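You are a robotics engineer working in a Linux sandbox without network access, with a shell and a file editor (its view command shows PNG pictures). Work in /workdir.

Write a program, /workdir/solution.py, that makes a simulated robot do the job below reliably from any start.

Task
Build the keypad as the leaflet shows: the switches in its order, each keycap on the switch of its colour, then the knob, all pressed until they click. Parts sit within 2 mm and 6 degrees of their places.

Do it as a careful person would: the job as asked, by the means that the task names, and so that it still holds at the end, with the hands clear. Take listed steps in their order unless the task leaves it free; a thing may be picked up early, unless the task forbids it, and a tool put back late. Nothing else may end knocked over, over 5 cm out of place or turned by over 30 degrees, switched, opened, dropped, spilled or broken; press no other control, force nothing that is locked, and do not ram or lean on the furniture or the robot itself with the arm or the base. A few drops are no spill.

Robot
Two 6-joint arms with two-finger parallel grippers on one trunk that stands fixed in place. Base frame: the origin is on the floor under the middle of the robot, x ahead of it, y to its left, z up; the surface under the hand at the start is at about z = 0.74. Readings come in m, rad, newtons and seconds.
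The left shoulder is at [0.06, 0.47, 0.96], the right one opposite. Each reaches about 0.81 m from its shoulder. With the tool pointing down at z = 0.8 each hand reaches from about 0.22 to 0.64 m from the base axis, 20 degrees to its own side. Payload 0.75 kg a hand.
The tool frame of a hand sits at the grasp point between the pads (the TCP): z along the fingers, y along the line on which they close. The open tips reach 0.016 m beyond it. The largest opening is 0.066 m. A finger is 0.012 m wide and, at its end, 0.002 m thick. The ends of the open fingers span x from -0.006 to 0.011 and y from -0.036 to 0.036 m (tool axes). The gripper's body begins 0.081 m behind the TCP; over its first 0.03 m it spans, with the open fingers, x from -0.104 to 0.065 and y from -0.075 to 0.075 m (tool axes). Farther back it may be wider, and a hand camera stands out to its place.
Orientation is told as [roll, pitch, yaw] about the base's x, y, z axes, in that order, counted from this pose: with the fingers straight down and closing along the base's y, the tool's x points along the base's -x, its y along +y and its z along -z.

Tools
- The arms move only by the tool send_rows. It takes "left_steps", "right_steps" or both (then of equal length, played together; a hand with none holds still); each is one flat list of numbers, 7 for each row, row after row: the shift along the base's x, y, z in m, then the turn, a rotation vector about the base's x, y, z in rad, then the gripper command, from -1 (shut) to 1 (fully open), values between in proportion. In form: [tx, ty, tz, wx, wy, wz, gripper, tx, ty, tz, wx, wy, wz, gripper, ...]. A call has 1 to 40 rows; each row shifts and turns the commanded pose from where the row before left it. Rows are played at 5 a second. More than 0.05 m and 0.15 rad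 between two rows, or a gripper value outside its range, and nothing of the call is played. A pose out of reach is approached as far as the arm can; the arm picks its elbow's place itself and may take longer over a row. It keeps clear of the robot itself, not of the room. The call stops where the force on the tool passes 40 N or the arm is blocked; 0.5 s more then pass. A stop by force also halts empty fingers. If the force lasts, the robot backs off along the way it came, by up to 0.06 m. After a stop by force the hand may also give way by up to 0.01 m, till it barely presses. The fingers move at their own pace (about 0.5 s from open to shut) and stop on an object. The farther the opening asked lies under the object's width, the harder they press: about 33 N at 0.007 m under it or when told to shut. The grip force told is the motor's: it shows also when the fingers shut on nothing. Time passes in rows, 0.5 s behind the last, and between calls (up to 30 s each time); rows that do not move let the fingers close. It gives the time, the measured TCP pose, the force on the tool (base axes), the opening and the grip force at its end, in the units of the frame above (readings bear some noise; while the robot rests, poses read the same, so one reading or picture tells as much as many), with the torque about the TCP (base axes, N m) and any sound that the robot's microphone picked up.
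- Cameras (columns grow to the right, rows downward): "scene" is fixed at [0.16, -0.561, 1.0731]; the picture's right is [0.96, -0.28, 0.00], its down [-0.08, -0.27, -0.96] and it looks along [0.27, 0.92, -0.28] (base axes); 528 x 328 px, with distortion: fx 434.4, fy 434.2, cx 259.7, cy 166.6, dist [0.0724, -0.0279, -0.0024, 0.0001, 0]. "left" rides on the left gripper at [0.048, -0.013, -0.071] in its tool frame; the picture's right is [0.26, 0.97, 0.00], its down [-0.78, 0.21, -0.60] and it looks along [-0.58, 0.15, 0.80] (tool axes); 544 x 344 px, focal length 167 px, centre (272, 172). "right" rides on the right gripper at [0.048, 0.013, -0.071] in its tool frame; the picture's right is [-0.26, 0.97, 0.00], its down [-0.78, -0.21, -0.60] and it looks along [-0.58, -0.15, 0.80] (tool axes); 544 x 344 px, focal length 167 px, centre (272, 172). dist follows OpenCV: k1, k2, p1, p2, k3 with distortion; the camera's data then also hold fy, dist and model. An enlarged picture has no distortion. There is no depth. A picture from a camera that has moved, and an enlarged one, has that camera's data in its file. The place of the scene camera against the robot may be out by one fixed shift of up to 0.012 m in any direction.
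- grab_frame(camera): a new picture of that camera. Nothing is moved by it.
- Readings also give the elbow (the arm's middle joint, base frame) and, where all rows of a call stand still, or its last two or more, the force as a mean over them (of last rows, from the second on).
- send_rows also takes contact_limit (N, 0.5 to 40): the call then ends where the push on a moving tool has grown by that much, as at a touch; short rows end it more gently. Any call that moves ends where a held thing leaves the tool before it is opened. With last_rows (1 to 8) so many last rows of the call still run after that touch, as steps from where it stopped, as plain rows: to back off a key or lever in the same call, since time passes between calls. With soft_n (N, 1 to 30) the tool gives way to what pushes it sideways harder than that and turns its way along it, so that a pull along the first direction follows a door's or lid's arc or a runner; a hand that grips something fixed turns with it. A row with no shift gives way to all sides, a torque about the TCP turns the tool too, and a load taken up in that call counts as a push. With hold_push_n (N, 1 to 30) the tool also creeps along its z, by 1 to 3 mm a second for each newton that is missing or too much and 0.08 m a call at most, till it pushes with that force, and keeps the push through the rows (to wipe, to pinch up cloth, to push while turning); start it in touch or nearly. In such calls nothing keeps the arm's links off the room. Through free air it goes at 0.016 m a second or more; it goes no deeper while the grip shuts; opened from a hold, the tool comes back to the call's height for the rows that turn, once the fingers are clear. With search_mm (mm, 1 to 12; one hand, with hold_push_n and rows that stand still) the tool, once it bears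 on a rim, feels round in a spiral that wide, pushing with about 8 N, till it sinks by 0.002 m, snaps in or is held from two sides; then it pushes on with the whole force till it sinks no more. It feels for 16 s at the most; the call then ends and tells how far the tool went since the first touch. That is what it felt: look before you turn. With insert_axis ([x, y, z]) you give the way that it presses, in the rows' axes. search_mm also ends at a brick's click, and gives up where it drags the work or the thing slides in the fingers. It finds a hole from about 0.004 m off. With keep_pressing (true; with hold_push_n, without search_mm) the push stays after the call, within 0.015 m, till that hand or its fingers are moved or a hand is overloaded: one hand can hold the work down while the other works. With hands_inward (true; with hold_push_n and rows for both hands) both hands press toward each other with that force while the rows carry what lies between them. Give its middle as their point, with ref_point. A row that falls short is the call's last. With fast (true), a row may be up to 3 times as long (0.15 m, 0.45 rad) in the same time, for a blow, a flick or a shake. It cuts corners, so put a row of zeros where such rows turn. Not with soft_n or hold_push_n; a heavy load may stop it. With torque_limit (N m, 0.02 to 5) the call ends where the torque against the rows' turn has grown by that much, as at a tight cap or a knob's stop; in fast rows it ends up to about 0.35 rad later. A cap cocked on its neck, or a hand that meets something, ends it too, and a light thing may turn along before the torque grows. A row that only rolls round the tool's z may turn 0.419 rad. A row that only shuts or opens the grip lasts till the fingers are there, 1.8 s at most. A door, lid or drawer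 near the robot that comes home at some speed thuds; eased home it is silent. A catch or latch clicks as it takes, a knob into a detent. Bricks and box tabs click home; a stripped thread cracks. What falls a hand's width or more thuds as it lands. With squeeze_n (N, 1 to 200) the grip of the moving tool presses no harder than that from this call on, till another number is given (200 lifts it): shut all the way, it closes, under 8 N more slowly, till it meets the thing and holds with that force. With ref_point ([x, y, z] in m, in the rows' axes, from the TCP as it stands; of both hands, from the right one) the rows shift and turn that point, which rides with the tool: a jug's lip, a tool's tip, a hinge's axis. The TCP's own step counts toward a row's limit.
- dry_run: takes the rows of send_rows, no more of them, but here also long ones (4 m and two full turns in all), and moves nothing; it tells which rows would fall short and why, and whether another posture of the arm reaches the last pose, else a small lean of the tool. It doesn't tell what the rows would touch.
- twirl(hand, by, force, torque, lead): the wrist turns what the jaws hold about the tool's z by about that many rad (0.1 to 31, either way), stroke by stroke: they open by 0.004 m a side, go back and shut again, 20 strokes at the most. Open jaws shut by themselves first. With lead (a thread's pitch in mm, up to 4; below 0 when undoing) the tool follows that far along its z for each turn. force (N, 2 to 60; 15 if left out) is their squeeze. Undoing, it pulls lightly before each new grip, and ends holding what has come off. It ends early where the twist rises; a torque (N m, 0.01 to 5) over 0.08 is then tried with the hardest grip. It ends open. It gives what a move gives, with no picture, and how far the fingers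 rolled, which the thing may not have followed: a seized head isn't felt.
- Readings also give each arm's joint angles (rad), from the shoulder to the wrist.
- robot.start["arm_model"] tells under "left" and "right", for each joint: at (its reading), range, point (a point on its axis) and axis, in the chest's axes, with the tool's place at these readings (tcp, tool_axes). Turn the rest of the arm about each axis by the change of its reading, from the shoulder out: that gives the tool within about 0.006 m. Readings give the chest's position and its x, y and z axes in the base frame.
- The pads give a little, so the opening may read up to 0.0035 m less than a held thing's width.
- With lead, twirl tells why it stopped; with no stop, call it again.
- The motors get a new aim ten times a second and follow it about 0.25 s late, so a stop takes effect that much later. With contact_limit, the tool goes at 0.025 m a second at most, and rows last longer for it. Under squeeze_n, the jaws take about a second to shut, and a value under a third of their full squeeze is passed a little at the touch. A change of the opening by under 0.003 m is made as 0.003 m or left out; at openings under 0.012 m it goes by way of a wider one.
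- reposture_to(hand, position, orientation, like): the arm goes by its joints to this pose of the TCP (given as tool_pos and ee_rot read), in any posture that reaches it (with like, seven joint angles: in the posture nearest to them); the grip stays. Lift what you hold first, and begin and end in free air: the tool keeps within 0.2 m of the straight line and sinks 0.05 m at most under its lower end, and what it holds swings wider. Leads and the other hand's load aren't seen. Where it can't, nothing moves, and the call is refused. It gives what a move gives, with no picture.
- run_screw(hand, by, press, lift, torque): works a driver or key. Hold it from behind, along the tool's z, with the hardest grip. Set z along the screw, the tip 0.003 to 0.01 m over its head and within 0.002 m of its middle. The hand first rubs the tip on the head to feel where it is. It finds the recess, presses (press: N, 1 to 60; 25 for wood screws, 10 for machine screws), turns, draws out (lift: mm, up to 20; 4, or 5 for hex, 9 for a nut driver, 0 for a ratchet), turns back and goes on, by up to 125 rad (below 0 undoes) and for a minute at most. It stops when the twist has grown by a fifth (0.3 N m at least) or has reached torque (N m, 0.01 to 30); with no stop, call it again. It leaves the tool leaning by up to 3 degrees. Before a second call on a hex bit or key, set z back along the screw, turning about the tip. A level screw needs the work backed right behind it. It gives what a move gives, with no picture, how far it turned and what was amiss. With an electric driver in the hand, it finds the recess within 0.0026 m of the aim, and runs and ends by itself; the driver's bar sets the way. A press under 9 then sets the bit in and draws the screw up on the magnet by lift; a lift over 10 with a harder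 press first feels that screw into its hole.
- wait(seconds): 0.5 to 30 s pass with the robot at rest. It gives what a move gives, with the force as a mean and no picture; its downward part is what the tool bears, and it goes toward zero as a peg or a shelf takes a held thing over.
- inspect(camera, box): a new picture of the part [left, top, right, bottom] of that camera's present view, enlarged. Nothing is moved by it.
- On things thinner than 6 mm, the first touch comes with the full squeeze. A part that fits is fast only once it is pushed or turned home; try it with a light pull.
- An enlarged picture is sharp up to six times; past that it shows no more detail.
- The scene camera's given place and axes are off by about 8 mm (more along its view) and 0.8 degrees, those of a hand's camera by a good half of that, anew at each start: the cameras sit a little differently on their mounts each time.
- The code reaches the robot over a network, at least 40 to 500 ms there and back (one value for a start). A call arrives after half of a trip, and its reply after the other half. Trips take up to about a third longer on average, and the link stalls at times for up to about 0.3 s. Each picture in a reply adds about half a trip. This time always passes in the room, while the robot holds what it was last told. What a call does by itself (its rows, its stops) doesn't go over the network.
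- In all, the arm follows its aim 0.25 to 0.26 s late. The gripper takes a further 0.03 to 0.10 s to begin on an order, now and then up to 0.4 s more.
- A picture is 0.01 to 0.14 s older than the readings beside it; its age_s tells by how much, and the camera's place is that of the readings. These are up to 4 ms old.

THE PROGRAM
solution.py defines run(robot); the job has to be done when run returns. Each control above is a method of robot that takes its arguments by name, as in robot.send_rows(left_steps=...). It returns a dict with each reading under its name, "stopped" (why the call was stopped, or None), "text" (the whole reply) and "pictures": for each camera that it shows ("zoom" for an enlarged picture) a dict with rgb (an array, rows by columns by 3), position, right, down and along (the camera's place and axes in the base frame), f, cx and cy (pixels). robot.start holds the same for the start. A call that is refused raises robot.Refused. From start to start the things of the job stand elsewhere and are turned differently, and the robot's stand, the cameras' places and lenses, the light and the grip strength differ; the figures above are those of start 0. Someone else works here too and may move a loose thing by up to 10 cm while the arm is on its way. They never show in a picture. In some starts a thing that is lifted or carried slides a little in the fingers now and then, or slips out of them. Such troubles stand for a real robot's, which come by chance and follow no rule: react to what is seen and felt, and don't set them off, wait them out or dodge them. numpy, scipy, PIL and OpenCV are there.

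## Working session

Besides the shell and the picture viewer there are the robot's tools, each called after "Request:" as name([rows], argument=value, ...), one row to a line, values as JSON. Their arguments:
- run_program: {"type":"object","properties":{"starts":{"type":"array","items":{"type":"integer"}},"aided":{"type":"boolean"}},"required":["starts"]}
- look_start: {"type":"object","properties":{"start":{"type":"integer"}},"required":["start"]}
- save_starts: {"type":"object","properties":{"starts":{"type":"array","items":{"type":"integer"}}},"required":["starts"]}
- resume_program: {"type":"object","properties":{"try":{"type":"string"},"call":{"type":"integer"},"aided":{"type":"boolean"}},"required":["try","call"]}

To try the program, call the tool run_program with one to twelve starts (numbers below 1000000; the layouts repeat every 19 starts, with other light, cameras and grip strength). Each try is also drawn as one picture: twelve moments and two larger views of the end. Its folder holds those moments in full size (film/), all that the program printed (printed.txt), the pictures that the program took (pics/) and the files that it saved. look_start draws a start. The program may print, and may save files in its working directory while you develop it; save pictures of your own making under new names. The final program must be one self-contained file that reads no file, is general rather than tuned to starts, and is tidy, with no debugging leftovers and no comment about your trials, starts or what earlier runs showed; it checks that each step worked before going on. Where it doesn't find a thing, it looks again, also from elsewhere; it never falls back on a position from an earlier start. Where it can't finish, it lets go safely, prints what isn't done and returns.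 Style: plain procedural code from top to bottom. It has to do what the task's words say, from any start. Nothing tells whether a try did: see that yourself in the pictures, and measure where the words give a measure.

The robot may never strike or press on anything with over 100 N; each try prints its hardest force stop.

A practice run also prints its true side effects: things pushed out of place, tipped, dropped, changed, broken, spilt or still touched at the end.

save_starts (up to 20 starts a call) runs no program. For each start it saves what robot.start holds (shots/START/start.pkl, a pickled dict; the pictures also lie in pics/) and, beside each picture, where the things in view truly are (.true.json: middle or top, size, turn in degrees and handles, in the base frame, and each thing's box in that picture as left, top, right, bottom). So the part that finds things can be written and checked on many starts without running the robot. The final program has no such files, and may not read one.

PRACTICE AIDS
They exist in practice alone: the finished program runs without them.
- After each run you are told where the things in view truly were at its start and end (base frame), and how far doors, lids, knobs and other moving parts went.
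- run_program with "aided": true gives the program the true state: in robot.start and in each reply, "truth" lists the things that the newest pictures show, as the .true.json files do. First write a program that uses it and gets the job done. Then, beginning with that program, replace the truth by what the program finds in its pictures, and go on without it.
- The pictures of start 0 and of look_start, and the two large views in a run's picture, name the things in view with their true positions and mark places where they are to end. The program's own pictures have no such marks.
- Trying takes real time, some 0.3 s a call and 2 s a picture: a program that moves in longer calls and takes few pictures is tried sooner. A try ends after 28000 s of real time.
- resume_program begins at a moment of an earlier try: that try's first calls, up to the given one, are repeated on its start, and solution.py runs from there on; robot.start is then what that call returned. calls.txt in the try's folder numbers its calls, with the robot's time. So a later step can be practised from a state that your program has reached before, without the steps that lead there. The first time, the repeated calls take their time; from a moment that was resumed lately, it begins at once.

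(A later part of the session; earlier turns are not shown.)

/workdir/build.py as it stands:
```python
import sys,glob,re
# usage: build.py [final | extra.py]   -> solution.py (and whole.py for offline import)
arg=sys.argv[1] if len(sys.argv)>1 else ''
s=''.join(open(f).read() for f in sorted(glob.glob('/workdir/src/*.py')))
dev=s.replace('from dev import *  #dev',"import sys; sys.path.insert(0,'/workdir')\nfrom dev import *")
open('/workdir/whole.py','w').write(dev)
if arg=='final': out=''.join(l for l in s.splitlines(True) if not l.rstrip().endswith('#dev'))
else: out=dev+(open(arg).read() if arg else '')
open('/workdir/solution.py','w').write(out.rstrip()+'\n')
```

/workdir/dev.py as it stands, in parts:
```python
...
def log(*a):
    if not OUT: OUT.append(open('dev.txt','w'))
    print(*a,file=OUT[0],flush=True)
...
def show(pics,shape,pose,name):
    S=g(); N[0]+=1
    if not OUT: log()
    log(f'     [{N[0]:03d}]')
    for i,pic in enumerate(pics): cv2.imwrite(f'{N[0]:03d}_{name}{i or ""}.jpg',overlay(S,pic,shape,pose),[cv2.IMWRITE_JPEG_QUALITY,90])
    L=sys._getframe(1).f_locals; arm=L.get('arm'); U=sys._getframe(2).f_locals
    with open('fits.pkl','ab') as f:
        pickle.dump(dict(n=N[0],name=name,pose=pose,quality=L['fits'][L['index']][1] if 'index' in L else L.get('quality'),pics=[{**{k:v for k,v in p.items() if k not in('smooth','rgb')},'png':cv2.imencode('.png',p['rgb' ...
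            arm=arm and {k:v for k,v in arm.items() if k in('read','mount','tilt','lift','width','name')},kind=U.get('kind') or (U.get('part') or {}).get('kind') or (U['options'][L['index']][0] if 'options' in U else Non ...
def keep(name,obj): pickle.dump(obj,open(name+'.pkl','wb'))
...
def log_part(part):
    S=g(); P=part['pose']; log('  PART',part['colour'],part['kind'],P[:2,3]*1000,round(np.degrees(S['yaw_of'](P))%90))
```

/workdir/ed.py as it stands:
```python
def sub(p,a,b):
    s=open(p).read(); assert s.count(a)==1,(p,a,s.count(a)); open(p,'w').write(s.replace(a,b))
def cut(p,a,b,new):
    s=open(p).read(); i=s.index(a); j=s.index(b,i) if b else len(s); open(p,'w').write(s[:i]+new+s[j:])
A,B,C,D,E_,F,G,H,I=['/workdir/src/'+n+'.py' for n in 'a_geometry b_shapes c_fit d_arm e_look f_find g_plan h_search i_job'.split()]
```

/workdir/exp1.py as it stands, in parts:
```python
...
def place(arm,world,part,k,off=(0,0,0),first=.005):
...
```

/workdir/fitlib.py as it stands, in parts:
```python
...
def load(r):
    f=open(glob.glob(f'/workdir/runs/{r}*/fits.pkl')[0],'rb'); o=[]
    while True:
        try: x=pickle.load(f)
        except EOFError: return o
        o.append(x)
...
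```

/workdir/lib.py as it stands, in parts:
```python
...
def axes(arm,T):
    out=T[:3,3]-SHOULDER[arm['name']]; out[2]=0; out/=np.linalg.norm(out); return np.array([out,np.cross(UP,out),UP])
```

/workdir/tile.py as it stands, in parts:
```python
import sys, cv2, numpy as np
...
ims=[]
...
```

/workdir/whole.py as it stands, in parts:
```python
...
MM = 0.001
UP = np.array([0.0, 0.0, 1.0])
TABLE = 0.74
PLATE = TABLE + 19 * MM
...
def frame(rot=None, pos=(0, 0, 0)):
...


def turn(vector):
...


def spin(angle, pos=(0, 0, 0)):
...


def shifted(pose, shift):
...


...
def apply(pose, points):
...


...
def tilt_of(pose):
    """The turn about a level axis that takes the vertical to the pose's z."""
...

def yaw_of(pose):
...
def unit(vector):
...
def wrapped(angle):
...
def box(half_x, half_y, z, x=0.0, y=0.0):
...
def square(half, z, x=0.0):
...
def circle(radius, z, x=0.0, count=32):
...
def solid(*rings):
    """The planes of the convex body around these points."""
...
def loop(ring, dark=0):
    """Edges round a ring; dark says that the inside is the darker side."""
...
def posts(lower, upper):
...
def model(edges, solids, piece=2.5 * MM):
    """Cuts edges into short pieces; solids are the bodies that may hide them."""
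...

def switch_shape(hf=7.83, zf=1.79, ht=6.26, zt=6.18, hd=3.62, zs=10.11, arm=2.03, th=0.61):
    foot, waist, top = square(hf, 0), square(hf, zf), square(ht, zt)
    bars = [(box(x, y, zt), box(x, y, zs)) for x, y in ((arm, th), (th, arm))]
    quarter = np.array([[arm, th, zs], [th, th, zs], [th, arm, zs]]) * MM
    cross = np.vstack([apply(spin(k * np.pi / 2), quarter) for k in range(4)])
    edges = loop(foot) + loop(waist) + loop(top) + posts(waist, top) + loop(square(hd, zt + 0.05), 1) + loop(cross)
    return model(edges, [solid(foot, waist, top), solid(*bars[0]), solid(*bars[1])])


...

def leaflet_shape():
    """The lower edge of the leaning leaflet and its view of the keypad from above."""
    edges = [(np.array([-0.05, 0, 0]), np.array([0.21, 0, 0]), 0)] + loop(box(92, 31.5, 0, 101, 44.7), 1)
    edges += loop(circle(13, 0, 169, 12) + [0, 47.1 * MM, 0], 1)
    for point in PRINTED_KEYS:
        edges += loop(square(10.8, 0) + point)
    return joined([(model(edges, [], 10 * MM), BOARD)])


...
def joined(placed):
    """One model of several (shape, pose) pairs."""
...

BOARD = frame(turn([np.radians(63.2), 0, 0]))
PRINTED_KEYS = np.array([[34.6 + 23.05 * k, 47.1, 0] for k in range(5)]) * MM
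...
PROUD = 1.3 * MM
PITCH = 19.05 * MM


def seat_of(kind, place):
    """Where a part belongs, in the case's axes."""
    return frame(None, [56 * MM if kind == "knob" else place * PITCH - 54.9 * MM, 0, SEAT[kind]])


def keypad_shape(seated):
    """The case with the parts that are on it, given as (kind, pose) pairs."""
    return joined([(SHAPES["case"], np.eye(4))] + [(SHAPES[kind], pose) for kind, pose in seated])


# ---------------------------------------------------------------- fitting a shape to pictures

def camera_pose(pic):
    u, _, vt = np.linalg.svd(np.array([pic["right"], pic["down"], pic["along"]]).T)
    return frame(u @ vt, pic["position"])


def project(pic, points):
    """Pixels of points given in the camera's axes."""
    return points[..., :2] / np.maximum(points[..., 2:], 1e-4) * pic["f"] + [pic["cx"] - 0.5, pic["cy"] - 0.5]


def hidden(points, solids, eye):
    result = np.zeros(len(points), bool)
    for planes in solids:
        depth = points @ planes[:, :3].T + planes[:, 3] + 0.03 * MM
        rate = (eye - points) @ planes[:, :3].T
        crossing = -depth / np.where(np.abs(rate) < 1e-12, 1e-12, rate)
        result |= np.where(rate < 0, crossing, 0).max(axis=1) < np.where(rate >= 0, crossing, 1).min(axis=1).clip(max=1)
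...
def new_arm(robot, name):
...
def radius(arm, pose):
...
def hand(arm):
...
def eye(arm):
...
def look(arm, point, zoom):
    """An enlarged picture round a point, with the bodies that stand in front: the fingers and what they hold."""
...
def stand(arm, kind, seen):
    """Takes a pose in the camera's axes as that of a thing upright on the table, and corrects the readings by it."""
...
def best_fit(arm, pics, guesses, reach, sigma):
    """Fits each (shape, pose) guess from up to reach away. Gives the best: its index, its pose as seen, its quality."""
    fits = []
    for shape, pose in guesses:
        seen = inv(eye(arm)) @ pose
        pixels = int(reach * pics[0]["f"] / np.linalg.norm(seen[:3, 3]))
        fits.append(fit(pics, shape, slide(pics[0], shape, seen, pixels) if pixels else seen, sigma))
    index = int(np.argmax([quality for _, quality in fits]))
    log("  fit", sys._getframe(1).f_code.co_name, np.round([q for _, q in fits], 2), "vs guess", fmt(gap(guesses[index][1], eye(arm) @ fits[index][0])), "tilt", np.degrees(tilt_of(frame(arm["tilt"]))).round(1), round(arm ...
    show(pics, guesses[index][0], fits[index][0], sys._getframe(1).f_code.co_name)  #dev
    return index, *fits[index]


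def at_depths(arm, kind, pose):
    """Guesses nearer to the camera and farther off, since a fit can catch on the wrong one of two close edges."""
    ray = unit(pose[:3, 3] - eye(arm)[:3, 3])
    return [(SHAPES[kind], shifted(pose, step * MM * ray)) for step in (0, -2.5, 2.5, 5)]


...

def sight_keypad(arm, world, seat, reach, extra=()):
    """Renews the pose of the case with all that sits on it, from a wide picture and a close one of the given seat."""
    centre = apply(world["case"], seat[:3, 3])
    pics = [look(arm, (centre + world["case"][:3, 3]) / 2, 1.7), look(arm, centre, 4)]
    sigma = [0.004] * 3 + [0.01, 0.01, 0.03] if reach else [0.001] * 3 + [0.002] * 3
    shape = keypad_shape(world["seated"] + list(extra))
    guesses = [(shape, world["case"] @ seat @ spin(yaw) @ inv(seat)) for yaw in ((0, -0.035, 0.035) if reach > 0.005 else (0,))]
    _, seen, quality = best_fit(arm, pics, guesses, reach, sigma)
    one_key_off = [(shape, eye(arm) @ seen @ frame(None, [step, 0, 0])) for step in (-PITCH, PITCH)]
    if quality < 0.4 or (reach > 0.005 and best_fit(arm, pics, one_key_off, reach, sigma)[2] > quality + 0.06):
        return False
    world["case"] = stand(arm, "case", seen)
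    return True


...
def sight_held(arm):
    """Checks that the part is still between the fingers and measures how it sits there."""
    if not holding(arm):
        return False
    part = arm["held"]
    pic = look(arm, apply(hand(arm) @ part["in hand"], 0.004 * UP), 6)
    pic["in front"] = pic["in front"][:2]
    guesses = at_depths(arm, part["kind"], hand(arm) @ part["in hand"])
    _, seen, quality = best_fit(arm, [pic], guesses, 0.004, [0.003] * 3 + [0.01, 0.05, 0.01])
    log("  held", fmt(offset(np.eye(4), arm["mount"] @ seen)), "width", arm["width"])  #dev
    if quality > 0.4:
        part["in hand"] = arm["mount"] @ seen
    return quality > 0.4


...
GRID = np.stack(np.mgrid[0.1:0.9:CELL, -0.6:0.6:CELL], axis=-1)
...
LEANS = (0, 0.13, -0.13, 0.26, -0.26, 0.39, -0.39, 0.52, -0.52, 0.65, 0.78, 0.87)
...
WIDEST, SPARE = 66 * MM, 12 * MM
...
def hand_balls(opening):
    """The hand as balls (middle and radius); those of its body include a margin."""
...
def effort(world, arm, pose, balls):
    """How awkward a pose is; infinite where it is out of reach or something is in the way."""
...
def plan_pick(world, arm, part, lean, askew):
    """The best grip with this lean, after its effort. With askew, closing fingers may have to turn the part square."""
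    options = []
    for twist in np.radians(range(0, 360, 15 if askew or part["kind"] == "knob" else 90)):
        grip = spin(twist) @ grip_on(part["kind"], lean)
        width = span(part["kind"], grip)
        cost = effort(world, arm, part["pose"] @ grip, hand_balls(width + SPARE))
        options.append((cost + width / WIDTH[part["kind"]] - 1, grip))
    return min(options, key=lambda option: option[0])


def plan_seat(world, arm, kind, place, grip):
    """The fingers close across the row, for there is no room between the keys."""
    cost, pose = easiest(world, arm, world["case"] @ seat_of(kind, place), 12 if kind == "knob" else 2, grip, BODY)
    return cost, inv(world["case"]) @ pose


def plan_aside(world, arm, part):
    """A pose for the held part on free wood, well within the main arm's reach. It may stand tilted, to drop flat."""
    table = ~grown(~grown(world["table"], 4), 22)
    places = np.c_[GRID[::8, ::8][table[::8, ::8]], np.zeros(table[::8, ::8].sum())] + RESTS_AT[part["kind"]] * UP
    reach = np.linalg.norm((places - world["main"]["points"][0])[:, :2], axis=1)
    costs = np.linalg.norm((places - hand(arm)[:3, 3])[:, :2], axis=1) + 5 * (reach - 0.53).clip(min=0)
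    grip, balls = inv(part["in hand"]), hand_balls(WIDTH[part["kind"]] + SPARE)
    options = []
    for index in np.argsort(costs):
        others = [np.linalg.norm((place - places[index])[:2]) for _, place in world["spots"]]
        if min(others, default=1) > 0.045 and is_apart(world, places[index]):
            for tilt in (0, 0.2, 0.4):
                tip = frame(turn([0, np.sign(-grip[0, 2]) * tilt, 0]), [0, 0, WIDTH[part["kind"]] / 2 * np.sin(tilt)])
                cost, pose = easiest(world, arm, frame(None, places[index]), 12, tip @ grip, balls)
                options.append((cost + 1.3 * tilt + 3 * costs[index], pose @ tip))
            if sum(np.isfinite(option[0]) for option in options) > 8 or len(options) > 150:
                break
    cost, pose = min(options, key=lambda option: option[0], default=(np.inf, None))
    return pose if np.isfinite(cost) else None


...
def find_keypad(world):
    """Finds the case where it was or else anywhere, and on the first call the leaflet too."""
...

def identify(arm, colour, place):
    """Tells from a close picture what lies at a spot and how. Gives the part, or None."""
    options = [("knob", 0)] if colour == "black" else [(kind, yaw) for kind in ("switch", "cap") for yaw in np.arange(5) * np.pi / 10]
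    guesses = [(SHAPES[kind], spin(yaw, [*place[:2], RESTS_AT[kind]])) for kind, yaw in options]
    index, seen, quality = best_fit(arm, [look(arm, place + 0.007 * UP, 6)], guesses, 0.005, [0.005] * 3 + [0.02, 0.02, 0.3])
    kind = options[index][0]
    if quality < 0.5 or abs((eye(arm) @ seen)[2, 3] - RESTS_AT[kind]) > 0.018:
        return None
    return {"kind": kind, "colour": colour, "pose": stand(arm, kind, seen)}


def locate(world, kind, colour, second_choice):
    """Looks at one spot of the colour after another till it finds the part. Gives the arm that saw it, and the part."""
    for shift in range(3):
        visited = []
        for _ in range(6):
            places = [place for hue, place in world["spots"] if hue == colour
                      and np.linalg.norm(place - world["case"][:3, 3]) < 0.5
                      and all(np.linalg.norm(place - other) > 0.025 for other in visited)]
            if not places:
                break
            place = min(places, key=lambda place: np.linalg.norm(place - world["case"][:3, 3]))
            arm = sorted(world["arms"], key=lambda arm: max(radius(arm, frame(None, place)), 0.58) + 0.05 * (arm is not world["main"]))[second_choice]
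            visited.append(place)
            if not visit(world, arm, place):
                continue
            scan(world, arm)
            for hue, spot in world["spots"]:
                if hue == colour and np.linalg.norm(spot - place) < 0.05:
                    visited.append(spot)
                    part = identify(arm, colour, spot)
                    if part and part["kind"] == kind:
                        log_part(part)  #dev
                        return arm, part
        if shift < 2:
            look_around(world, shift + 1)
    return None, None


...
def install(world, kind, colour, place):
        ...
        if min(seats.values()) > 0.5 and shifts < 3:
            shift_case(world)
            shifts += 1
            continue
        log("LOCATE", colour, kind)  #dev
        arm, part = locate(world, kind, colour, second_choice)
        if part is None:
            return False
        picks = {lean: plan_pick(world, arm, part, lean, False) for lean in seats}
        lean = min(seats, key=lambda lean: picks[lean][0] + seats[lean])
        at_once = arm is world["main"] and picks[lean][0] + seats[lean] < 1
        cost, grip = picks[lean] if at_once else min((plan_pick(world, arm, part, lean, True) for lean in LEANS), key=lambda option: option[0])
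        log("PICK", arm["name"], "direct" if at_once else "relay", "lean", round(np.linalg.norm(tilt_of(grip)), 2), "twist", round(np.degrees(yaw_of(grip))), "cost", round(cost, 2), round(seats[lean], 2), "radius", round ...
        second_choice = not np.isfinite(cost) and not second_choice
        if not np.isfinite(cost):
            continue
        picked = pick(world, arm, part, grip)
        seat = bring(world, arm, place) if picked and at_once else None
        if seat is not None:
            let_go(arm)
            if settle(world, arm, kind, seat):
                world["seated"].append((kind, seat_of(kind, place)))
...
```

Request:
run_program(starts=[0,247,263])

```text
start 0: the program ran to its end; ended at 412 s after 286 calls; force stops 0; side effects: none; picture: runs/029_start0/film.png
truly, at the start (base frame, m): keypad case middle [0.396, 0.113, 0.756], turned -94.0 degrees; green key switch middle [0.438, 0.294, 0.748], turned -66.0 degrees; green keycap middle [0.453, 0.225, 0.746], turned -94.0 degrees; red key switch middle [0.333, 0.227, 0.748], turned 85.0 degrees; red keycap middle [0.308, 0.415, 0.746], turned -62.0 degrees; white key switch middle [0.465, 0.118, 0.748], turned 155.0 degrees; white keycap middle [0.523, 0.367, 0.746], turned -74.0 degrees; blue key switch middle [0.385, 0.219, 0.748], turned 118.0 degrees; blue keycap middle [0.335, 0.294, 0.746], turned 16.0 degrees; yellow key switch middle [0.469, -0.069, 0.748], turned -143.0 degrees; yellow keycap middle [0.285, 0.26, 0.746], turned 0.0 degrees; keypad knob middle [0.476, 0.178, 0.748], turned 121.0 degrees; keypad leaflet middle [0.711, 0.221, 0.873], turned -78.0 degrees
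truly, at the end (base frame, m): 
truly, parts that move: speaker volume knob turns from 0 (shut) to 270 (open) degrees: 0 at the start, 0 to 0 on the way, 0 at the end

start 247: the program ran to its end; ended at 444 s after 252 calls; force stops 0; side effects: none; picture: runs/029_start247/film.png
truly, at the start (base frame, m): keypad case middle [0.396, 0.113, 0.756], turned -94.0 degrees; green key switch middle [0.438, 0.294, 0.748], turned -66.0 degrees; green keycap middle [0.453, 0.225, 0.746], turned -94.0 degrees; red key switch middle [0.333, 0.227, 0.748], turned 85.0 degrees; red keycap middle [0.308, 0.415, 0.746], turned -62.0 degrees; white key switch middle [0.465, 0.118, 0.748], turned 155.0 degrees; white keycap middle [0.523, 0.367, 0.746], turned -74.0 degrees; blue key switch middle [0.385, 0.219, 0.748], turned 118.0 degrees; blue keycap middle [0.335, 0.294, 0.746], turned 16.0 degrees; yellow key switch middle [0.469, -0.069, 0.748], turned -143.0 degrees; yellow keycap middle [0.285, 0.26, 0.746], turned 0.0 degrees; keypad knob middle [0.476, 0.178, 0.748], turned 121.0 degrees; keypad leaflet middle [0.711, 0.221, 0.873], turned -78.0 degrees
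truly, at the end (base frame, m): keypad case middle [0.396, 0.113, 0.756], turned -94.0 degrees; green key switch middle [0.44, 0.294, 0.748], turned -66.0 degrees; green keycap middle [0.455, 0.222, 0.746], turned -88.0 degrees; red key switch middle [0.333, 0.228, 0.748], turned 85.0 degrees; red keycap middle [0.276, 0.362, 0.746], turned -63.0 degrees; white key switch middle [0.445, 0.129, 0.748], turned 155.0 degrees; white keycap middle [0.524, 0.36, 0.748], turned 107.0 degrees; blue key switch middle [0.385, 0.22, 0.748], turned 118.0 degrees; blue keycap middle [0.335, 0.295, 0.746], turned 16.0 degrees; yellow key switch middle [0.469, -0.068, 0.748], turned -143.0 degrees; yellow keycap middle [0.28, 0.263, 0.746], turned 2.0 degrees; keypad knob middle [0.476, 0.178, 0.748], turned 128.0 degrees; speaker volume knob middle [0.625, -0.445, 0.91], turned to 0.0 degrees (shut 0.0, open 270.0)
truly, parts that move: speaker volume knob turns from 0 (shut) to 270 (open) degrees: 0 at the start, 0 to 0 on the way, 0 at the end

start 263: the program ran to its end; ended at 360 s after 259 calls; force stops 0; side effects: none; picture: runs/029_start263/film.png
truly, at the start (base frame, m): keypad case middle [0.452, 0.076, 0.756], turned -178.0 degrees; green key switch middle [0.36, -0.009, 0.748], turned 126.0 degrees; green keycap middle [0.53, 0.279, 0.746], turned -76.0 degrees; red key switch middle [0.41, -0.02, 0.748], turned 52.0 degrees; red keycap middle [0.343, 0.093, 0.746], turned -134.0 degrees; white key switch middle [0.416, 0.155, 0.748], turned 42.0 degrees; white keycap middle [0.409, 0.378, 0.746], turned -119.0 degrees; blue key switch middle [0.366, 0.273, 0.748], turned 32.0 degrees; blue keycap middle [0.502, 0.146, 0.746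], turned -83.0 degrees; yellow key switch middle [0.273, 0.278, 0.748], turned 60.0 degrees; yellow keycap middle [0.359, 0.177, 0.746], turned -180.0 degrees; keypad knob middle [0.379, 0.223, 0.748], turned 168.0 degrees; keypad leaflet middle [0.689, 0.221, 0.873], turned -95.0 degrees
truly, at the end (base frame, m): keypad case middle [0.452, 0.076, 0.756], turned -178.0 degrees; green key switch middle [0.36, -0.008, 0.748], turned 125.0 degrees; green keycap middle [0.536, 0.278, 0.746], turned -67.0 degrees; red key switch middle [0.413, -0.02, 0.748], turned 52.0 degrees; red keycap middle [0.344, 0.093, 0.746], turned -134.0 degrees; white key switch middle [0.445, 0.203, 0.748], turned -66.0 degrees; white keycap middle [0.412, 0.38, 0.746], turned -119.0 degrees; blue key switch middle [0.364, 0.249, 0.748], turned 31.0 degrees; blue keycap middle [0.502, 0.159, 0.746], turned -77.0 degrees; yellow key switch middle [0.273, 0.281, 0.748], turned 59.0 degrees; yellow keycap middle [0.36, 0.177, 0.746], turned -179.0 degrees; keypad knob middle [0.38, 0.224, 0.748], turned 168.0 degrees; speaker volume knob middle [0.625, -0.445, 0.91], turned to 0.0 degrees (shut 0.0, open 270.0)
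truly, parts that move: speaker volume knob turns from 0 (shut) to 270 (open) degrees: 0 at the start, 0 to 0 on the way, 0 at the end
```

```bash
cd /workdir && grep -h DROPPED runs/029_*/dev.txt; python3 tile.py tmp/t.png 8 0.4 runs/029_*/drop_*.jpg; grep -c "" runs/029_*/dev.txt; grep -h "!!" runs/029*/dev.txt | sed 's/.*!!//' | sort | uniq -c
```

```text
DROPPED green switch 4 11 [438.86 291.55 804.12]
DROPPED red switch 4 10 [333.22 224.27 804.6 ]
DROPPED white switch 0 9 [464.52 114.83 776.28]
DROPPED blue switch 4 9 [385.82 214.51 805.84]
DROPPED green cap 2 10 [453.24 221.76 784.12]
DROPPED red cap 4 14 [309.29 415.45 805.94]
DROPPED white cap 5 13 [517.82 342.75 806.82]
DROPPED blue cap 2 11 [334.84 289.78 784.64]
DROPPED yellow cap 6 11 [313.11 220.42 803.31]
DROPPED black knob 0 9 [476.36 175.59 775.76]
DROPPED green switch 4 11 [439.11 290.9  805.26]
DROPPED red switch 4 10 [332.87 224.31 804.21]
DROPPED white switch 0 9 [466.97 114.17 775.89]
DROPPED blue switch 4 9 [386.89 214.21 807.93]
DROPPED green cap 2 10 [454.18 221.93 784.04]
DROPPED white cap 4 13 [525.86 363.83 807.67]
DROPPED blue cap 4 11 [336.05 290.22 804.51]
DROPPED yellow cap 2 11 [283.47 259.62 783.91]
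DROPPED black knob 5 9 [459.53 155.56 806.13]
DROPPED green switch 4 9 [362.71 -10.91 809.08]
DROPPED red switch 4 9 [414.23 -20.16 808.16]
DROPPED white switch 0 10 [416.67 155.55 776.75]
DROPPED blue switch 5 11 [379.49 248.68 804.79]
DROPPED yellow switch 3 13 [273.46 280.91 794.95]
DROPPED green cap 3 11 [529.96 284.   794.7 ]
DROPPED red cap 3 10 [344.59  94.03 795.69]
DROPPED white cap 2 13 [411.49 381.41 785.08]
DROPPED blue cap 5 9 [489.13 127.1  806.04]
DROPPED yellow cap 0 11 [359.12 178.48 773.05]
DROPPED black knob 1 11 [379.85 224.97 778.6 ]
runs/029_start0/dev.txt:438
runs/029_start247/dev.txt:379
runs/029_start263/dev.txt:383
```

View /workdir/tmp/t.png

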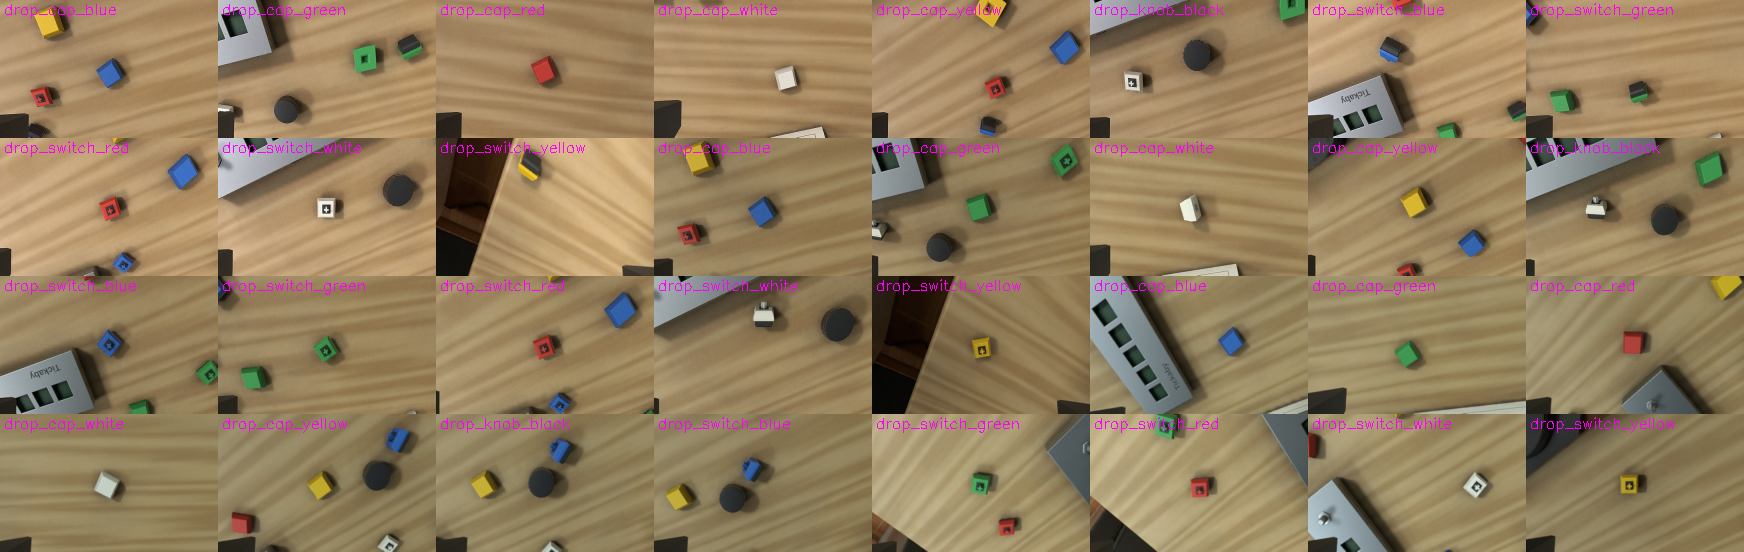

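```bash
cd /workdir && python3 - <<'E'
import cv2,numpy as np
fs=['0/drop_switch_blue','0/drop_switch_green','0/drop_switch_yellow','0/drop_cap_green','247/drop_switch_white','247/drop_cap_white','263/drop_switch_blue','247/drop_knob_black']
c=[(275,122),(293,228),(232,65),(365,147),(272,97),(248,178),(245,138),(177,175)]
ims=[]
for f,(u,v) in zip(fs,c):
    im=cv2.imread(f'runs/029_start{f}.jpg'); im=cv2.copyMakeBorder(im,60,60,60,60,0)[v:v+120,u:u+120]
    ims.append(cv2.resize((255*(im/255.)**.7).astype(np.uint8),None,fx=3.3,fy=3.3,interpolation=cv2.INTER_CUBIC))
cv2.imwrite('tmp/t.png',np.vstack([np.hstack(ims[:4]),np.hstack(ims[4:])]))
E
for r in 0 247 263; do grep -h "scan\|DROPPED" runs/029_start$r/dev.txt | tail -n 4 | cut -c1-250; tail -n 2 runs/029_start$r/calls.txt; done; ls shots | head -30
```

```text
  scan [085] left red(331,224) blue(333,289) yellow(278,248) white(458,111) black(453,288) black(476,169) white(522,356) | all 9
  scan [086] left green(455,257) green(462,296) white(460,115) black(455,294) black(476,175) | all 10
DROPPED black knob 0 9 [476.36 175.59 775.76]
  scan [090] left green(458,259) green(464,297) white(463,117) black(465,178) black(458,296) | all 10
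285 408.5 s inspect
286 412.4 s send_rows
  scan [071] left green(451,216) red(276,356) red(331,223) blue(333,289) blue(383,214) yellow(278,260) | all 10
  scan [072] left green(456,218) white(445,124) black(478,176) | all 11
DROPPED black knob 5 9 [459.53 155.56 806.13]
  scan [076] left green(456,218) white(446,125) black(478,176) | all 10
251 439.2 s inspect
252 443.5 s send_rows
  scan [071] left green(521,284) red(348,89) blue(357,245) blue(499,165) yellow(357,172) black(374,220) white(440,205) | all 11
  scan [072] left green(524,287) red(353,86) blue(362,243) blue(504,163) yellow(361,171) black(379,218) white(396,372) white(445,203) | all 11
DROPPED black knob 1 11 [379.85 224.97 778.6 ]
  scan [076] left green(520,290) red(350,90) blue(360,246) blue(500,167) yellow(359,175) black(378,222) white(395,377) white(443,206) | all 11
258 356.5 s inspect
259 359.6 s send_rows
0
1
10
11
12
13
14
15
16
17
18
2
3
4
5
6
7
8
9
```

View /workdir/tmp/t.png

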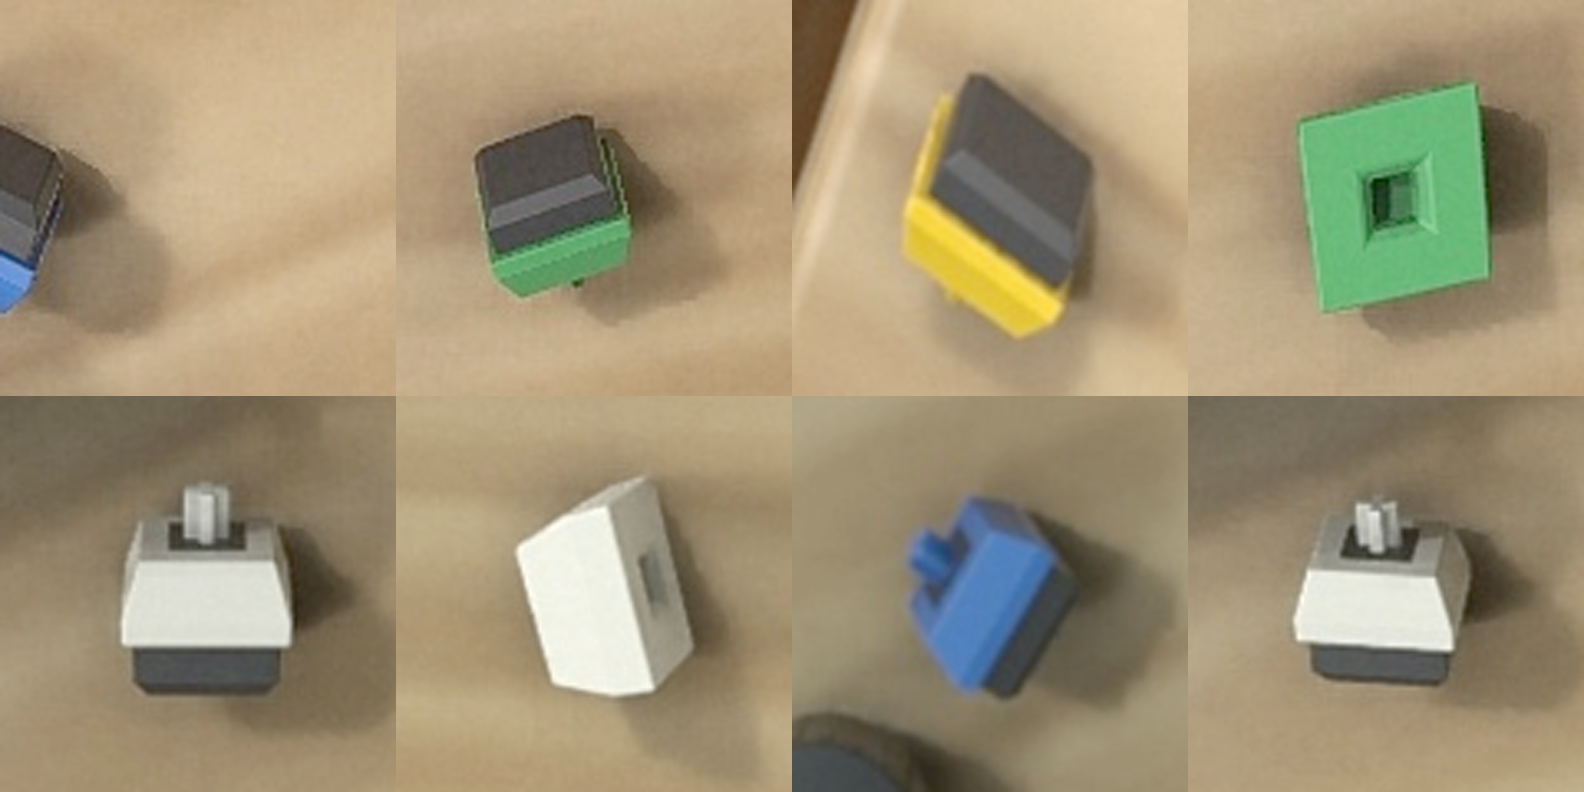

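```bash
cd /workdir && cp -r src tmp/src_028 && python3 - <<'E'
from ed import *
cut(B,'def switch_shape(','def leaflet_shape(','''def switch_shape():
    """From the underside of the flange up: housing, dark well and cross-shaped stem."""
    foot, waist, top = square(7.83, 0), square(7.83, 1.79), square(6.26, 6.18)
    bars = [solid(box(x, y, 6.18), box(x, y, 10.11)) for x, y in ((2.03, 0.61), (0.61, 2.03))]
    quarter = np.array([[2.03, 0.61, 10.11], [0.61, 0.61, 10.11], [0.61, 2.03, 10.11]]) * MM
    cross = np.vstack([apply(spin(k * np.pi / 2), quarter) for k in range(4)])
    edges = loop(foot) + loop(waist) + loop(top) + posts(waist, top) + loop(square(3.62, 6.23), 1) + loop(cross)
    return model(edges, [solid(foot, waist, top)] + bars)


def switch_base():
    foot, waist, top = square(5.9, -4.95), square(6.95, -3.6), square(6.95, 0)
    return model(loop(foot) + loop(waist) + loop(top) + posts(waist, top), [solid(foot, waist, top)])


def cap_shape():
    foot, waist, top = square(8.85, 0), square(8.75, 4.52), square(6.85, 11.35)
    edges = loop(foot) + loop(waist) + loop(top) + posts(foot, waist) + posts(waist, top)
    return model(edges, [solid(foot, waist, top)])


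def knob_shape():
    foot, top = circle(10.96, 0), circle(10.96, 15.94)
    return model(loop(foot, 1) + loop(top), [solid(foot, top)])


def case_shape():
    """The plate's outline, the five sockets and the knob's shaft."""
    tip = circle(2.1, 13.5, SHAFT, 8)
    edges = loop(box(76, 25.85, 0, 0, -2)) + loop(tip)
    for x in SOCKETS:
        edges += loop(square(7.05, -0.4, x), 1)
    return model(edges, [solid(circle(3, 0, SHAFT, 12), circle(3, 11.5, SHAFT, 12), circle(2.1, 13.5, SHAFT, 12))], 4 * MM)


''')
cut(B,'BOARD = frame','def keypad_shape','''PITCH = 19.05
SOCKETS, SHAFT = -54.9 + PITCH * np.arange(5), 56
BOARD = frame(turn([np.radians(63.2), 0, 0]))
PRINTED_KEYS = np.array([[34.6 + 23.05 * k, 47.1, 0] for k in range(5)]) * MM
SHAPES = {"switch": switch_shape(), "cap": cap_shape(), "knob": knob_shape(),
          "case": case_shape(), "leaflet": leaflet_shape()}
UNDERSIDES = {"switch": switch_base(), "cap": model(loop(square(2.2, 0), 1), []),
              "knob": model(loop(circle(3.2, 0, 0, 8), 1), [])}
WIDTH = {"switch": 15.6 * MM, "cap": 18 * MM, "knob": 22 * MM}
WIDEST_AT = {"switch": 1 * MM, "cap": 3 * MM, "knob": 8 * MM}
TOP = {"switch": 10 * MM, "cap": 11.5 * MM, "knob": 16 * MM}
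RESTS_AT = {"switch": TABLE + 4.95 * MM, "cap": TABLE, "knob": TABLE, "case": PLATE}
SEAT = {"switch": 0.0, "cap": 7 * MM, "knob": 1.8 * MM}
PROUD = 1.3 * MM


def seat_of(kind, place):
    """Where a part belongs, in the case's axes."""
    return frame(None, [(SHAFT if kind == "knob" else SOCKETS[place]) * MM, 0, SEAT[kind]])


def is_tipped(pose):
    return pose[2, 2] < 0.8


def part_shape(kind, pose):
    """A loose part's shape; its underside counts only where it has tipped over."""
    return joined([(SHAPES[kind], np.eye(4)), (UNDERSIDES[kind], np.eye(4))]) if is_tipped(pose) else SHAPES[kind]


''')
sub(E_,'frame(None, [step, 0, 0])) for step','frame(None, [step * MM, 0, 0])) for step')
sub(E_,'return [(SHAPES[kind], shifted(pose, step * MM * ray))','return [(SHAPES[kind], shifted(pose, step * MM * ray))')
cut(E_,'def at_depths(','def sight_keypad(','''def at_depths(arm, shape, pose):
    """Guesses nearer to the camera and farther off, since a fit can catch on the wrong one of two close edges."""
    ray = unit(pose[:3, 3] - eye(arm)[:3, 3])
    return [(shape, shifted(pose, step * MM * ray)) for step in (0, -2.5, 2.5, 5)]


def sight_part(arm, part, reach):
    """Renews the pose of a loose part, and tells whether it is still there."""
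    kind, pose = part["kind"], part["pose"]
    pic = look(arm, apply(pose, 0.004 * UP), 6)
    sigma = [0.004] * 3 + ([0.05] * 3 if is_tipped(pose) else [0.01, 0.01, 0.1])
    _, seen, quality = best_fit(arm, [pic], at_depths(arm, part_shape(kind, pose), pose), reach, sigma)
    if quality > 0.45:
        part["pose"] = eye(arm) @ seen if is_tipped(pose) else stand(arm, kind, seen)
    return quality > 0.45


''')
sub(E_,'at_depths(arm, part["kind"], hand(arm) @ part["in hand"])','at_depths(arm, SHAPES[part["kind"]], hand(arm) @ part["in hand"])')
cut(H,'def identify(','def locate(','''def identify(arm, wanted, hue, place):
    """Tells from a close picture what stands at a spot, or whether the wanted kind lies there. Gives kind and pose."""
    pics = [look(arm, place + 0.007 * UP, 6)]
    options = [("knob", 0)] if hue == "black" else [(kind, yaw) for kind in ("switch", "cap") for yaw in np.arange(5) * np.pi / 10]
    guesses = [(SHAPES[kind], spin(yaw, [*place[:2], RESTS_AT[kind]])) for kind, yaw in options]
    index, seen, quality = best_fit(arm, pics, guesses, 0.005, [0.005] * 3 + [0.02, 0.02, 0.3])
    kind = options[index][0]
    if quality < 0.7:
        poses = [spin(yaw, place + 0.008 * UP) @ frame(turn([0, tilt, 0])) @ frame(None, -WIDEST_AT[wanted] * UP)
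                 for yaw in np.arange(24) * np.pi / 12 for tilt in (1.4, 1.9, 2.4, np.pi)]
        guesses = [(part_shape(wanted, pose), pose) for pose in poses]
        _, lying, better = best_fit(arm, pics, guesses, 0.006, [0.005] * 3 + [0.1] * 3)
        if better > max(quality + 0.05, 0.5):
            return wanted, eye(arm) @ lying
    if quality < 0.5 or abs((eye(arm) @ seen)[2, 3] - RESTS_AT[kind]) > 0.018:
        return None, None
    return kind, stand(arm, kind, seen)


''')
cut(H,'            for hue, spot in world["spots"]:\n                if hue == colour and','        if shift < 2','''            for hue, spot in sorted(world["spots"], key=lambda spot: spot[0] != colour):
                if (hue == colour or (hue, kind) == ("black", "switch")) and np.linalg.norm(spot - place) < 0.05:
                    visited.append(spot)
                    found, pose = identify(arm, kind, hue, spot)
                    if found == kind:
                        log_part({"kind": kind, "colour": colour, "pose": pose})  #dev
                        return arm, {"kind": kind, "colour": colour, "pose": pose}
''')
sub(G,'def plan_seat(','''def plan_roll(world, arm, part):
    """The best grip on a part that has tipped over: by the sides that stand upright, leaning towards its top."""
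    kind, options = part["kind"], []
    for twist in np.radians(range(0, 360, 90)):
        x, y, z = (part["pose"] @ spin(twist))[2, :3]
        for slope in wrapped(np.arctan2(x, z) - np.array(LEANS)):
            grip = spin(twist, WIDEST_AT[kind] * UP) @ frame(turn([0, slope, 0])) @ frame(None, -2 * MM * UP)
            if abs(y) < 0.3:
                cost = effort(world, arm, part["pose"] @ grip, hand_balls(WIDTH[kind] + SPARE))
                options.append((cost + 3 * abs(slope), grip))
    return min(options, key=lambda option: option[0], default=(np.inf, None))


def plan_seat(''')
sub(G,'''    options = []
    for index in np.argsort(costs):''','''    slope = np.arctan2(-grip[0, 2], grip[2, 2])
    tilts = slope - np.clip(slope, min(LEANS), max(LEANS)) + np.sign(slope) * np.array([0, 0.2, 0.4])
    options = []
    for index in np.argsort(costs):''')
sub(G,'''            for tilt in (0, 0.2, 0.4):
                tip = frame(turn([0, np.sign(-grip[0, 2]) * tilt, 0]), [0, 0, WIDTH[part["kind"]] / 2 * np.sin(tilt)])''','''            for tilt in tilts:
                tip = frame(turn([0, tilt, 0]), WIDTH[part["kind"]] / 2 * abs(np.sin(tilt)) * UP)''')
sub(G,'cost + 1.3 * tilt + 3','cost + 1.3 * abs(tilt) + 3')
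sub(G,'def plan_aside(','''def plan_grip(world, arm, part, seats):
    """Effort and grip for a loose part, and whether that grip also serves at its seat, given the efforts there by lean."""
    if is_tipped(part["pose"]):
        return *plan_roll(world, arm, part), False
    picks = {lean: plan_pick(world, arm, part, lean, False) for lean in seats}
    lean = min(seats, key=lambda lean: picks[lean][0] + seats[lean])
    if arm is world["main"] and picks[lean][0] + seats[lean] < 1:
        return *picks[lean], True
    return *min((plan_pick(world, arm, part, lean, True) for lean in LEANS), key=lambda option: option[0]), False


def plan_aside(''')
cut(I,'        picks = {lean: plan_pick','        second_choice = not np','''        cost, grip, at_once = plan_grip(world, arm, part, seats)
        log("PICK", arm["name"], "direct" if at_once else "relay", *(["lean", round(np.linalg.norm(tilt_of(grip)), 2), "twist", round(np.degrees(yaw_of(grip))), "cost", round(cost, 2), "radius", round(radius(arm, part["pose"]), 3), "tipped", round(np.linalg.norm(tilt_of(part["pose"])), 2), "hand", round(np.linalg.norm(tilt_of(part["pose"] @ grip)), 2)] if grip is not None else []))  #dev
''')
sub('dev.py',"""kind=U.get('kind') or (U.get('part') or {}).get('kind') or (U['options'][L['index']][0] if 'options' in U else None),colour=U.get('colour') or""","""kind=U['wanted'] if 'poses' in U and 'wanted' in U else U.get('kind') or (U.get('part') or {}).get('kind') or (U['options'][L['index']][0] if 'options' in U else None),lying='poses' in U,place=U.get('place'),colour=U.get('colour') or U.get('hue') or""")
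sub(E_,'np.round([q for _, q in fits], 2)','np.round([q for _, q in fits] if len(fits) < 20 else sorted(q for _, q in fits)[-5:], 2)')
E
cat > exp_res.py <<'E'

_run = run
def run(robot):
    if "arm_model" not in robot.start:
        import pickle, os
        log("keys", list(robot.start))
        s = pickle.load(open("/workdir/shots/START/start.pkl", "rb"))
        class R:
            def __getattr__(self, k): return getattr(robot, k)
        r = R(); r.start = {**s, **robot.start}
        if "left_tool_pos" not in robot.start: r.start.update(robot.wait(seconds=0.5))
        return _run(r)
    _run(robot)
E
cat > exp_look.py <<'E'

def run(robot):
    import pickle
    log("keys", list(robot.start))
    if "arm_model" not in robot.start:
        s = pickle.load(open("/workdir/shots/0/start.pkl", "rb")); robot.start.update({k: v for k, v in s.items() if k not in robot.start})
    arms = [new_arm(robot, name) for name in ("left", "right")]
    world = {"arms": arms, "main": None, "case": None, "leaflet": None, "order": None, "seated": [], "spots": [], "failed": [],
             "table": np.zeros(GRID.shape[:2], bool)}
    find_keypad(world)
    for kind, colour in (("switch", "green"), ("switch", "blue"), ("switch", "yellow"), ("cap", "green")):
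        log("LOCATE", colour, kind)
        locate(world, kind, colour, False)
E
python3 build.py exp_look.py && python3 -c "import whole"
```

```text
(no output)
```

Request:
save_starts(starts=[247,263])

```text
shots/247: start.pkl, pics/000_scene.true.json, pics/000_right.true.json, pics/000_left.true.json
shots/263: start.pkl, pics/000_scene.true.json, pics/000_right.true.json, pics/000_left.true.json
```

Request:
resume_program(try="029_start0", call=286)

```text
start 0: the program ran to its end; ended at 565 s after 80 calls; force stops 0; side effects: none; picture: runs/031_start0/film.png
truly, at the start (base frame, m): keypad case middle [0.396, 0.113, 0.756], turned -94.0 degrees; green key switch middle [0.438, 0.294, 0.748], turned -66.0 degrees; green keycap middle [0.453, 0.225, 0.746], turned -94.0 degrees; red key switch middle [0.333, 0.227, 0.748], turned 85.0 degrees; red keycap middle [0.308, 0.415, 0.746], turned -62.0 degrees; white key switch middle [0.465, 0.118, 0.748], turned 155.0 degrees; white keycap middle [0.523, 0.367, 0.746], turned -74.0 degrees; blue key switch middle [0.385, 0.219, 0.748], turned 118.0 degrees; blue keycap middle [0.335, 0.294, 0.746], turned 16.0 degrees; yellow key switch middle [0.469, -0.069, 0.748], turned -143.0 degrees; yellow keycap middle [0.285, 0.26, 0.746], turned 0.0 degrees; keypad knob middle [0.476, 0.178, 0.748], turned 121.0 degrees; keypad leaflet middle [0.711, 0.221, 0.873], turned -78.0 degrees
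truly, at the end (base frame, m):
```

```bash
cd /workdir && grep -v "sweep<\|travel\|find_" runs/031_start0/dev.txt | cut -c1-230 | head -120
```

```text
keys ['stopped', 'text', 'time', 'left_tool_pos', 'left_ee_rot', 'left_wrist_force', 'left_mean force', 'left_wrist_torque', 'left_grip_width', 'left_gripper_force', 'left_joint angles', 'left_elbow', 'right_tool_pos', 'right_ee_r
  scan [001] left green(453,236) red(304,390) red(330,208) blue(330,271) blue(364,181) yellow(277,232) black(463,156) white(463,93) white(520,340) | all 9
  scan [002] left green(453,238) red(306,393) red(331,210) blue(332,275) yellow(277,235) white(462,95) black(463,158) | all 8
  fit read_leaflet [0.93] vs guess [-20.32   6.39  16.59  -0.6    1.15  -1.77] tilt [0. 0. 0.] 0.0
     [003]
  leaflet ['green', 'red', 'white', 'blue', 'yellow']
  LEAFLET centre [699.86 198.  ] -77.8
  scan [004] left green(454,242) red(331,215) blue(333,278) blue(364,189) white(460,99) black(463,162) black(454,279) white(525,346) | all 10
  scan [005] left black(454,283) white(459,104) black(462,166) white(526,350) | all 10
  scan [006] right green(448,248) black(448,285) | all 10
  scan [007] right red(330,213) blue(329,274) yellow(276,236) | all 10
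  scan [008] right green(450,241) red(332,208) blue(363,188) white(461,104) black(461,166) white(517,343) | all 9
  scan [009] right green(453,239) green(456,274) white(463,103) black(463,165) white(520,341) | all 10
calibrate left 1.0 [-3.63 -4.61  3.65 -0.03 -0.06 -0.03]
     [010]
  scan [011] left green(456,248) blue(367,195) white(463,108) black(466,170) | all 9
  fit locate_case [0.36 0.35 0.57 0.58 0.35 0.42 0.98 0.98 0.98 0.98] vs guess [ 2.   -1.36  0.4  -1.49 -0.07 -1.97] tilt [0. 0. 0.] 0.0
     [012]
  fit locate_case [0.98] vs guess [ 0.    0.01 -0.   -0.06 -0.02 -0.01] tilt [0. 0. 0.] 0.0
     [013]
LOCATE green switch
  scan [014] left green(457,257) black(456,294) black(464,175) white(529,362) | all 10
  fit identify [0.34 0.21 0.24 0.23 0.29 0.51 0.21 0.21 0.21 0.52] vs guess [-0.54 -0.82  8.75 -0.5   1.05 12.08] tilt [ 1.6  0.1 -0. ] -0.5
     [015]
  fit identify [0.41 0.44 0.44 0.49 0.52] vs guess [ 3.76  0.94  1.21  2.09 -2.49 -4.99] tilt [ 1.6  0.1 -0. ] -0.5
     [016]
  fit identify [0.29] vs guess [ 3.26  3.24  2.84  0.68 -0.2   3.53] tilt [ 2.2 -0.9  0. ] -9.4
     [017]
  fit identify [0.49 0.6  0.67 0.78 0.78] vs guess [ 5.43  1.28 -9.29  1.   -1.48 -7.73] tilt [ 2.2 -0.9  0. ] -9.4
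     [018]
  PART green switch [461.02 294.6 ] 8
LOCATE blue switch
  scan [019] left green(456,255) red(337,226) blue(368,200) white(461,117) black(457,290) black(464,176) white(528,358) | all 10
  fit identify [0.29 0.29 0.35 0.3  0.27 0.22 0.34 0.27 0.35 0.33] vs guess [-2.33  3.32 -0.45  0.32  0.14  6.06] tilt [ 2.2 -0.9  0. ] -9.4
     [020]
  fit identify [0.55 0.6  0.62 0.86 0.86] vs guess [-1.68  2.72 -9.73  1.35 -1.   11.8 ] tilt [ 2.2 -0.9  0. ] -9.4
     [021]
  PART blue switch [366.32 204.02] 44
LOCATE yellow switch
  scan [022] left red(333,226) blue(334,289) yellow(282,249) black(357,204) white(458,115) black(464,173) white(525,357) | all 9
  fit identify [0.26 0.38 0.38 0.28 0.28 0.25 0.59 0.59 0.21 0.3 ] vs guess [ 0.88 -0.38  0.04 -0.66  0.4  -8.63] tilt [ 2.2 -0.9  0. ] -9.4
     [023]
  fit identify [0.46 0.47 0.5  0.55 0.59] vs guess [ -3.27   2.05   2.08 -11.08  -9.55  -2.39] tilt [ 2.2 -0.9  0. ] -9.4
     [024]
  scan [025] left green(461,255) red(315,411) red(338,227) blue(340,291) yellow(287,252) white(466,115) black(469,176) white(535,361) | all 8
  scan [026] left green(464,257) red(319,414) red(341,231) blue(343,295) yellow(289,254) white(467,118) black(470,179) | all 8
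  scan [027] left green(465,262) blue(374,207) white(467,121) black(471,182) black(465,298) white(540,367) | all 10
  scan [028] left white(542,372) | all 10
  scan [029] right green(443,243) | all 9
  scan [030] right red(328,208) blue(358,187) | all 9
  scan [031] right green(448,237) green(452,271) blue(361,184) white(459,101) black(458,163) white(514,337) | all 10
  scan [032] right  | all 10
  scan [033] left green(455,255) red(312,409) red(334,229) blue(336,292) yellow(284,252) black(360,208) white(458,118) black(465,175) | all 9
  fit identify [0.29 0.23 0.31 0.34 0.38 0.32 0.65 0.65 0.32 0.32] vs guess [ 0.31 -0.93  0.15  0.88 -0.23 -8.98] tilt [ 2.8 -1.4  0. ] -9.6
     [034]
  fit identify [0.44 0.44 0.46 0.46 0.5 ] vs guess [ 1.46  2.63  5.2  -6.88  0.68 -4.28] tilt [ 2.8 -1.4  0. ] -9.6
     [035]
  scan [036] left green(460,253) red(314,409) red(337,226) blue(340,291) yellow(286,250) white(465,114) black(467,173) white(532,358) | all 8
  scan [037] left green(460,256) red(317,412) red(340,230) blue(341,294) blue(371,202) yellow(287,253) white(465,117) black(461,290) black(468,176) white(534,361) | all 10
  scan [038] left green(462,260) white(466,121) black(470,180) black(464,294) white(536,365) | all 10
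  scan [039] left  | all 10
  scan [040] right  | all 10
  scan [041] right  | all 10
  scan [042] right white(457,97) black(456,159) | all 9
  scan [043] right  | all 9
  scan [044] left green(453,253) red(310,405) red(333,226) blue(334,290) yellow(282,249) black(358,204) black(465,173) | all 10
  fit identify [0.29 0.28 0.31 0.26 0.33 0.3  0.63 0.64 0.27 0.25] vs guess [ 0.74 -1.04  0.19  0.87 -0.31 -8.88] tilt [ 1.9 -1.1  0. ] -9.9
     [045]
  fit identify [0.43 0.43 0.48 0.48 0.49] vs guess [-0.13  5.8  -0.56 -5.69 -4.75 -4.6 ] tilt [ 1.9 -1.1  0. ] -9.9
     [046]
LOCATE green cap
  scan [047] left green(456,256) blue(370,203) black(456,291) white(526,357) | all 10
  fit identify [0.44 0.27 0.27 0.24 0.19 0.6  0.24 0.28 0.25 0.63] vs guess [ 0.91 -1.05 -0.4  -0.59  0.34 12.46] tilt [ 1.1 -0.7  0. ] -10.2
     [048]
  fit identify [0.71 0.71 0.71 0.71 0.71] vs guess [  1.57  -1.16 -10.15  -0.56  -8.36  -5.54] tilt [ 1.1 -0.7  0. ] -10.2
     [049]
  PART green cap [458.03 255.06] 82
```

```bash
cd /workdir && python3 tile.py tmp/t.png 4 0.8 runs/031_start0/{008,031,042,022}_scan.jpg runs/031_start0/{018,021,049,016}_identify.jpg
```

```text
(no output)
```

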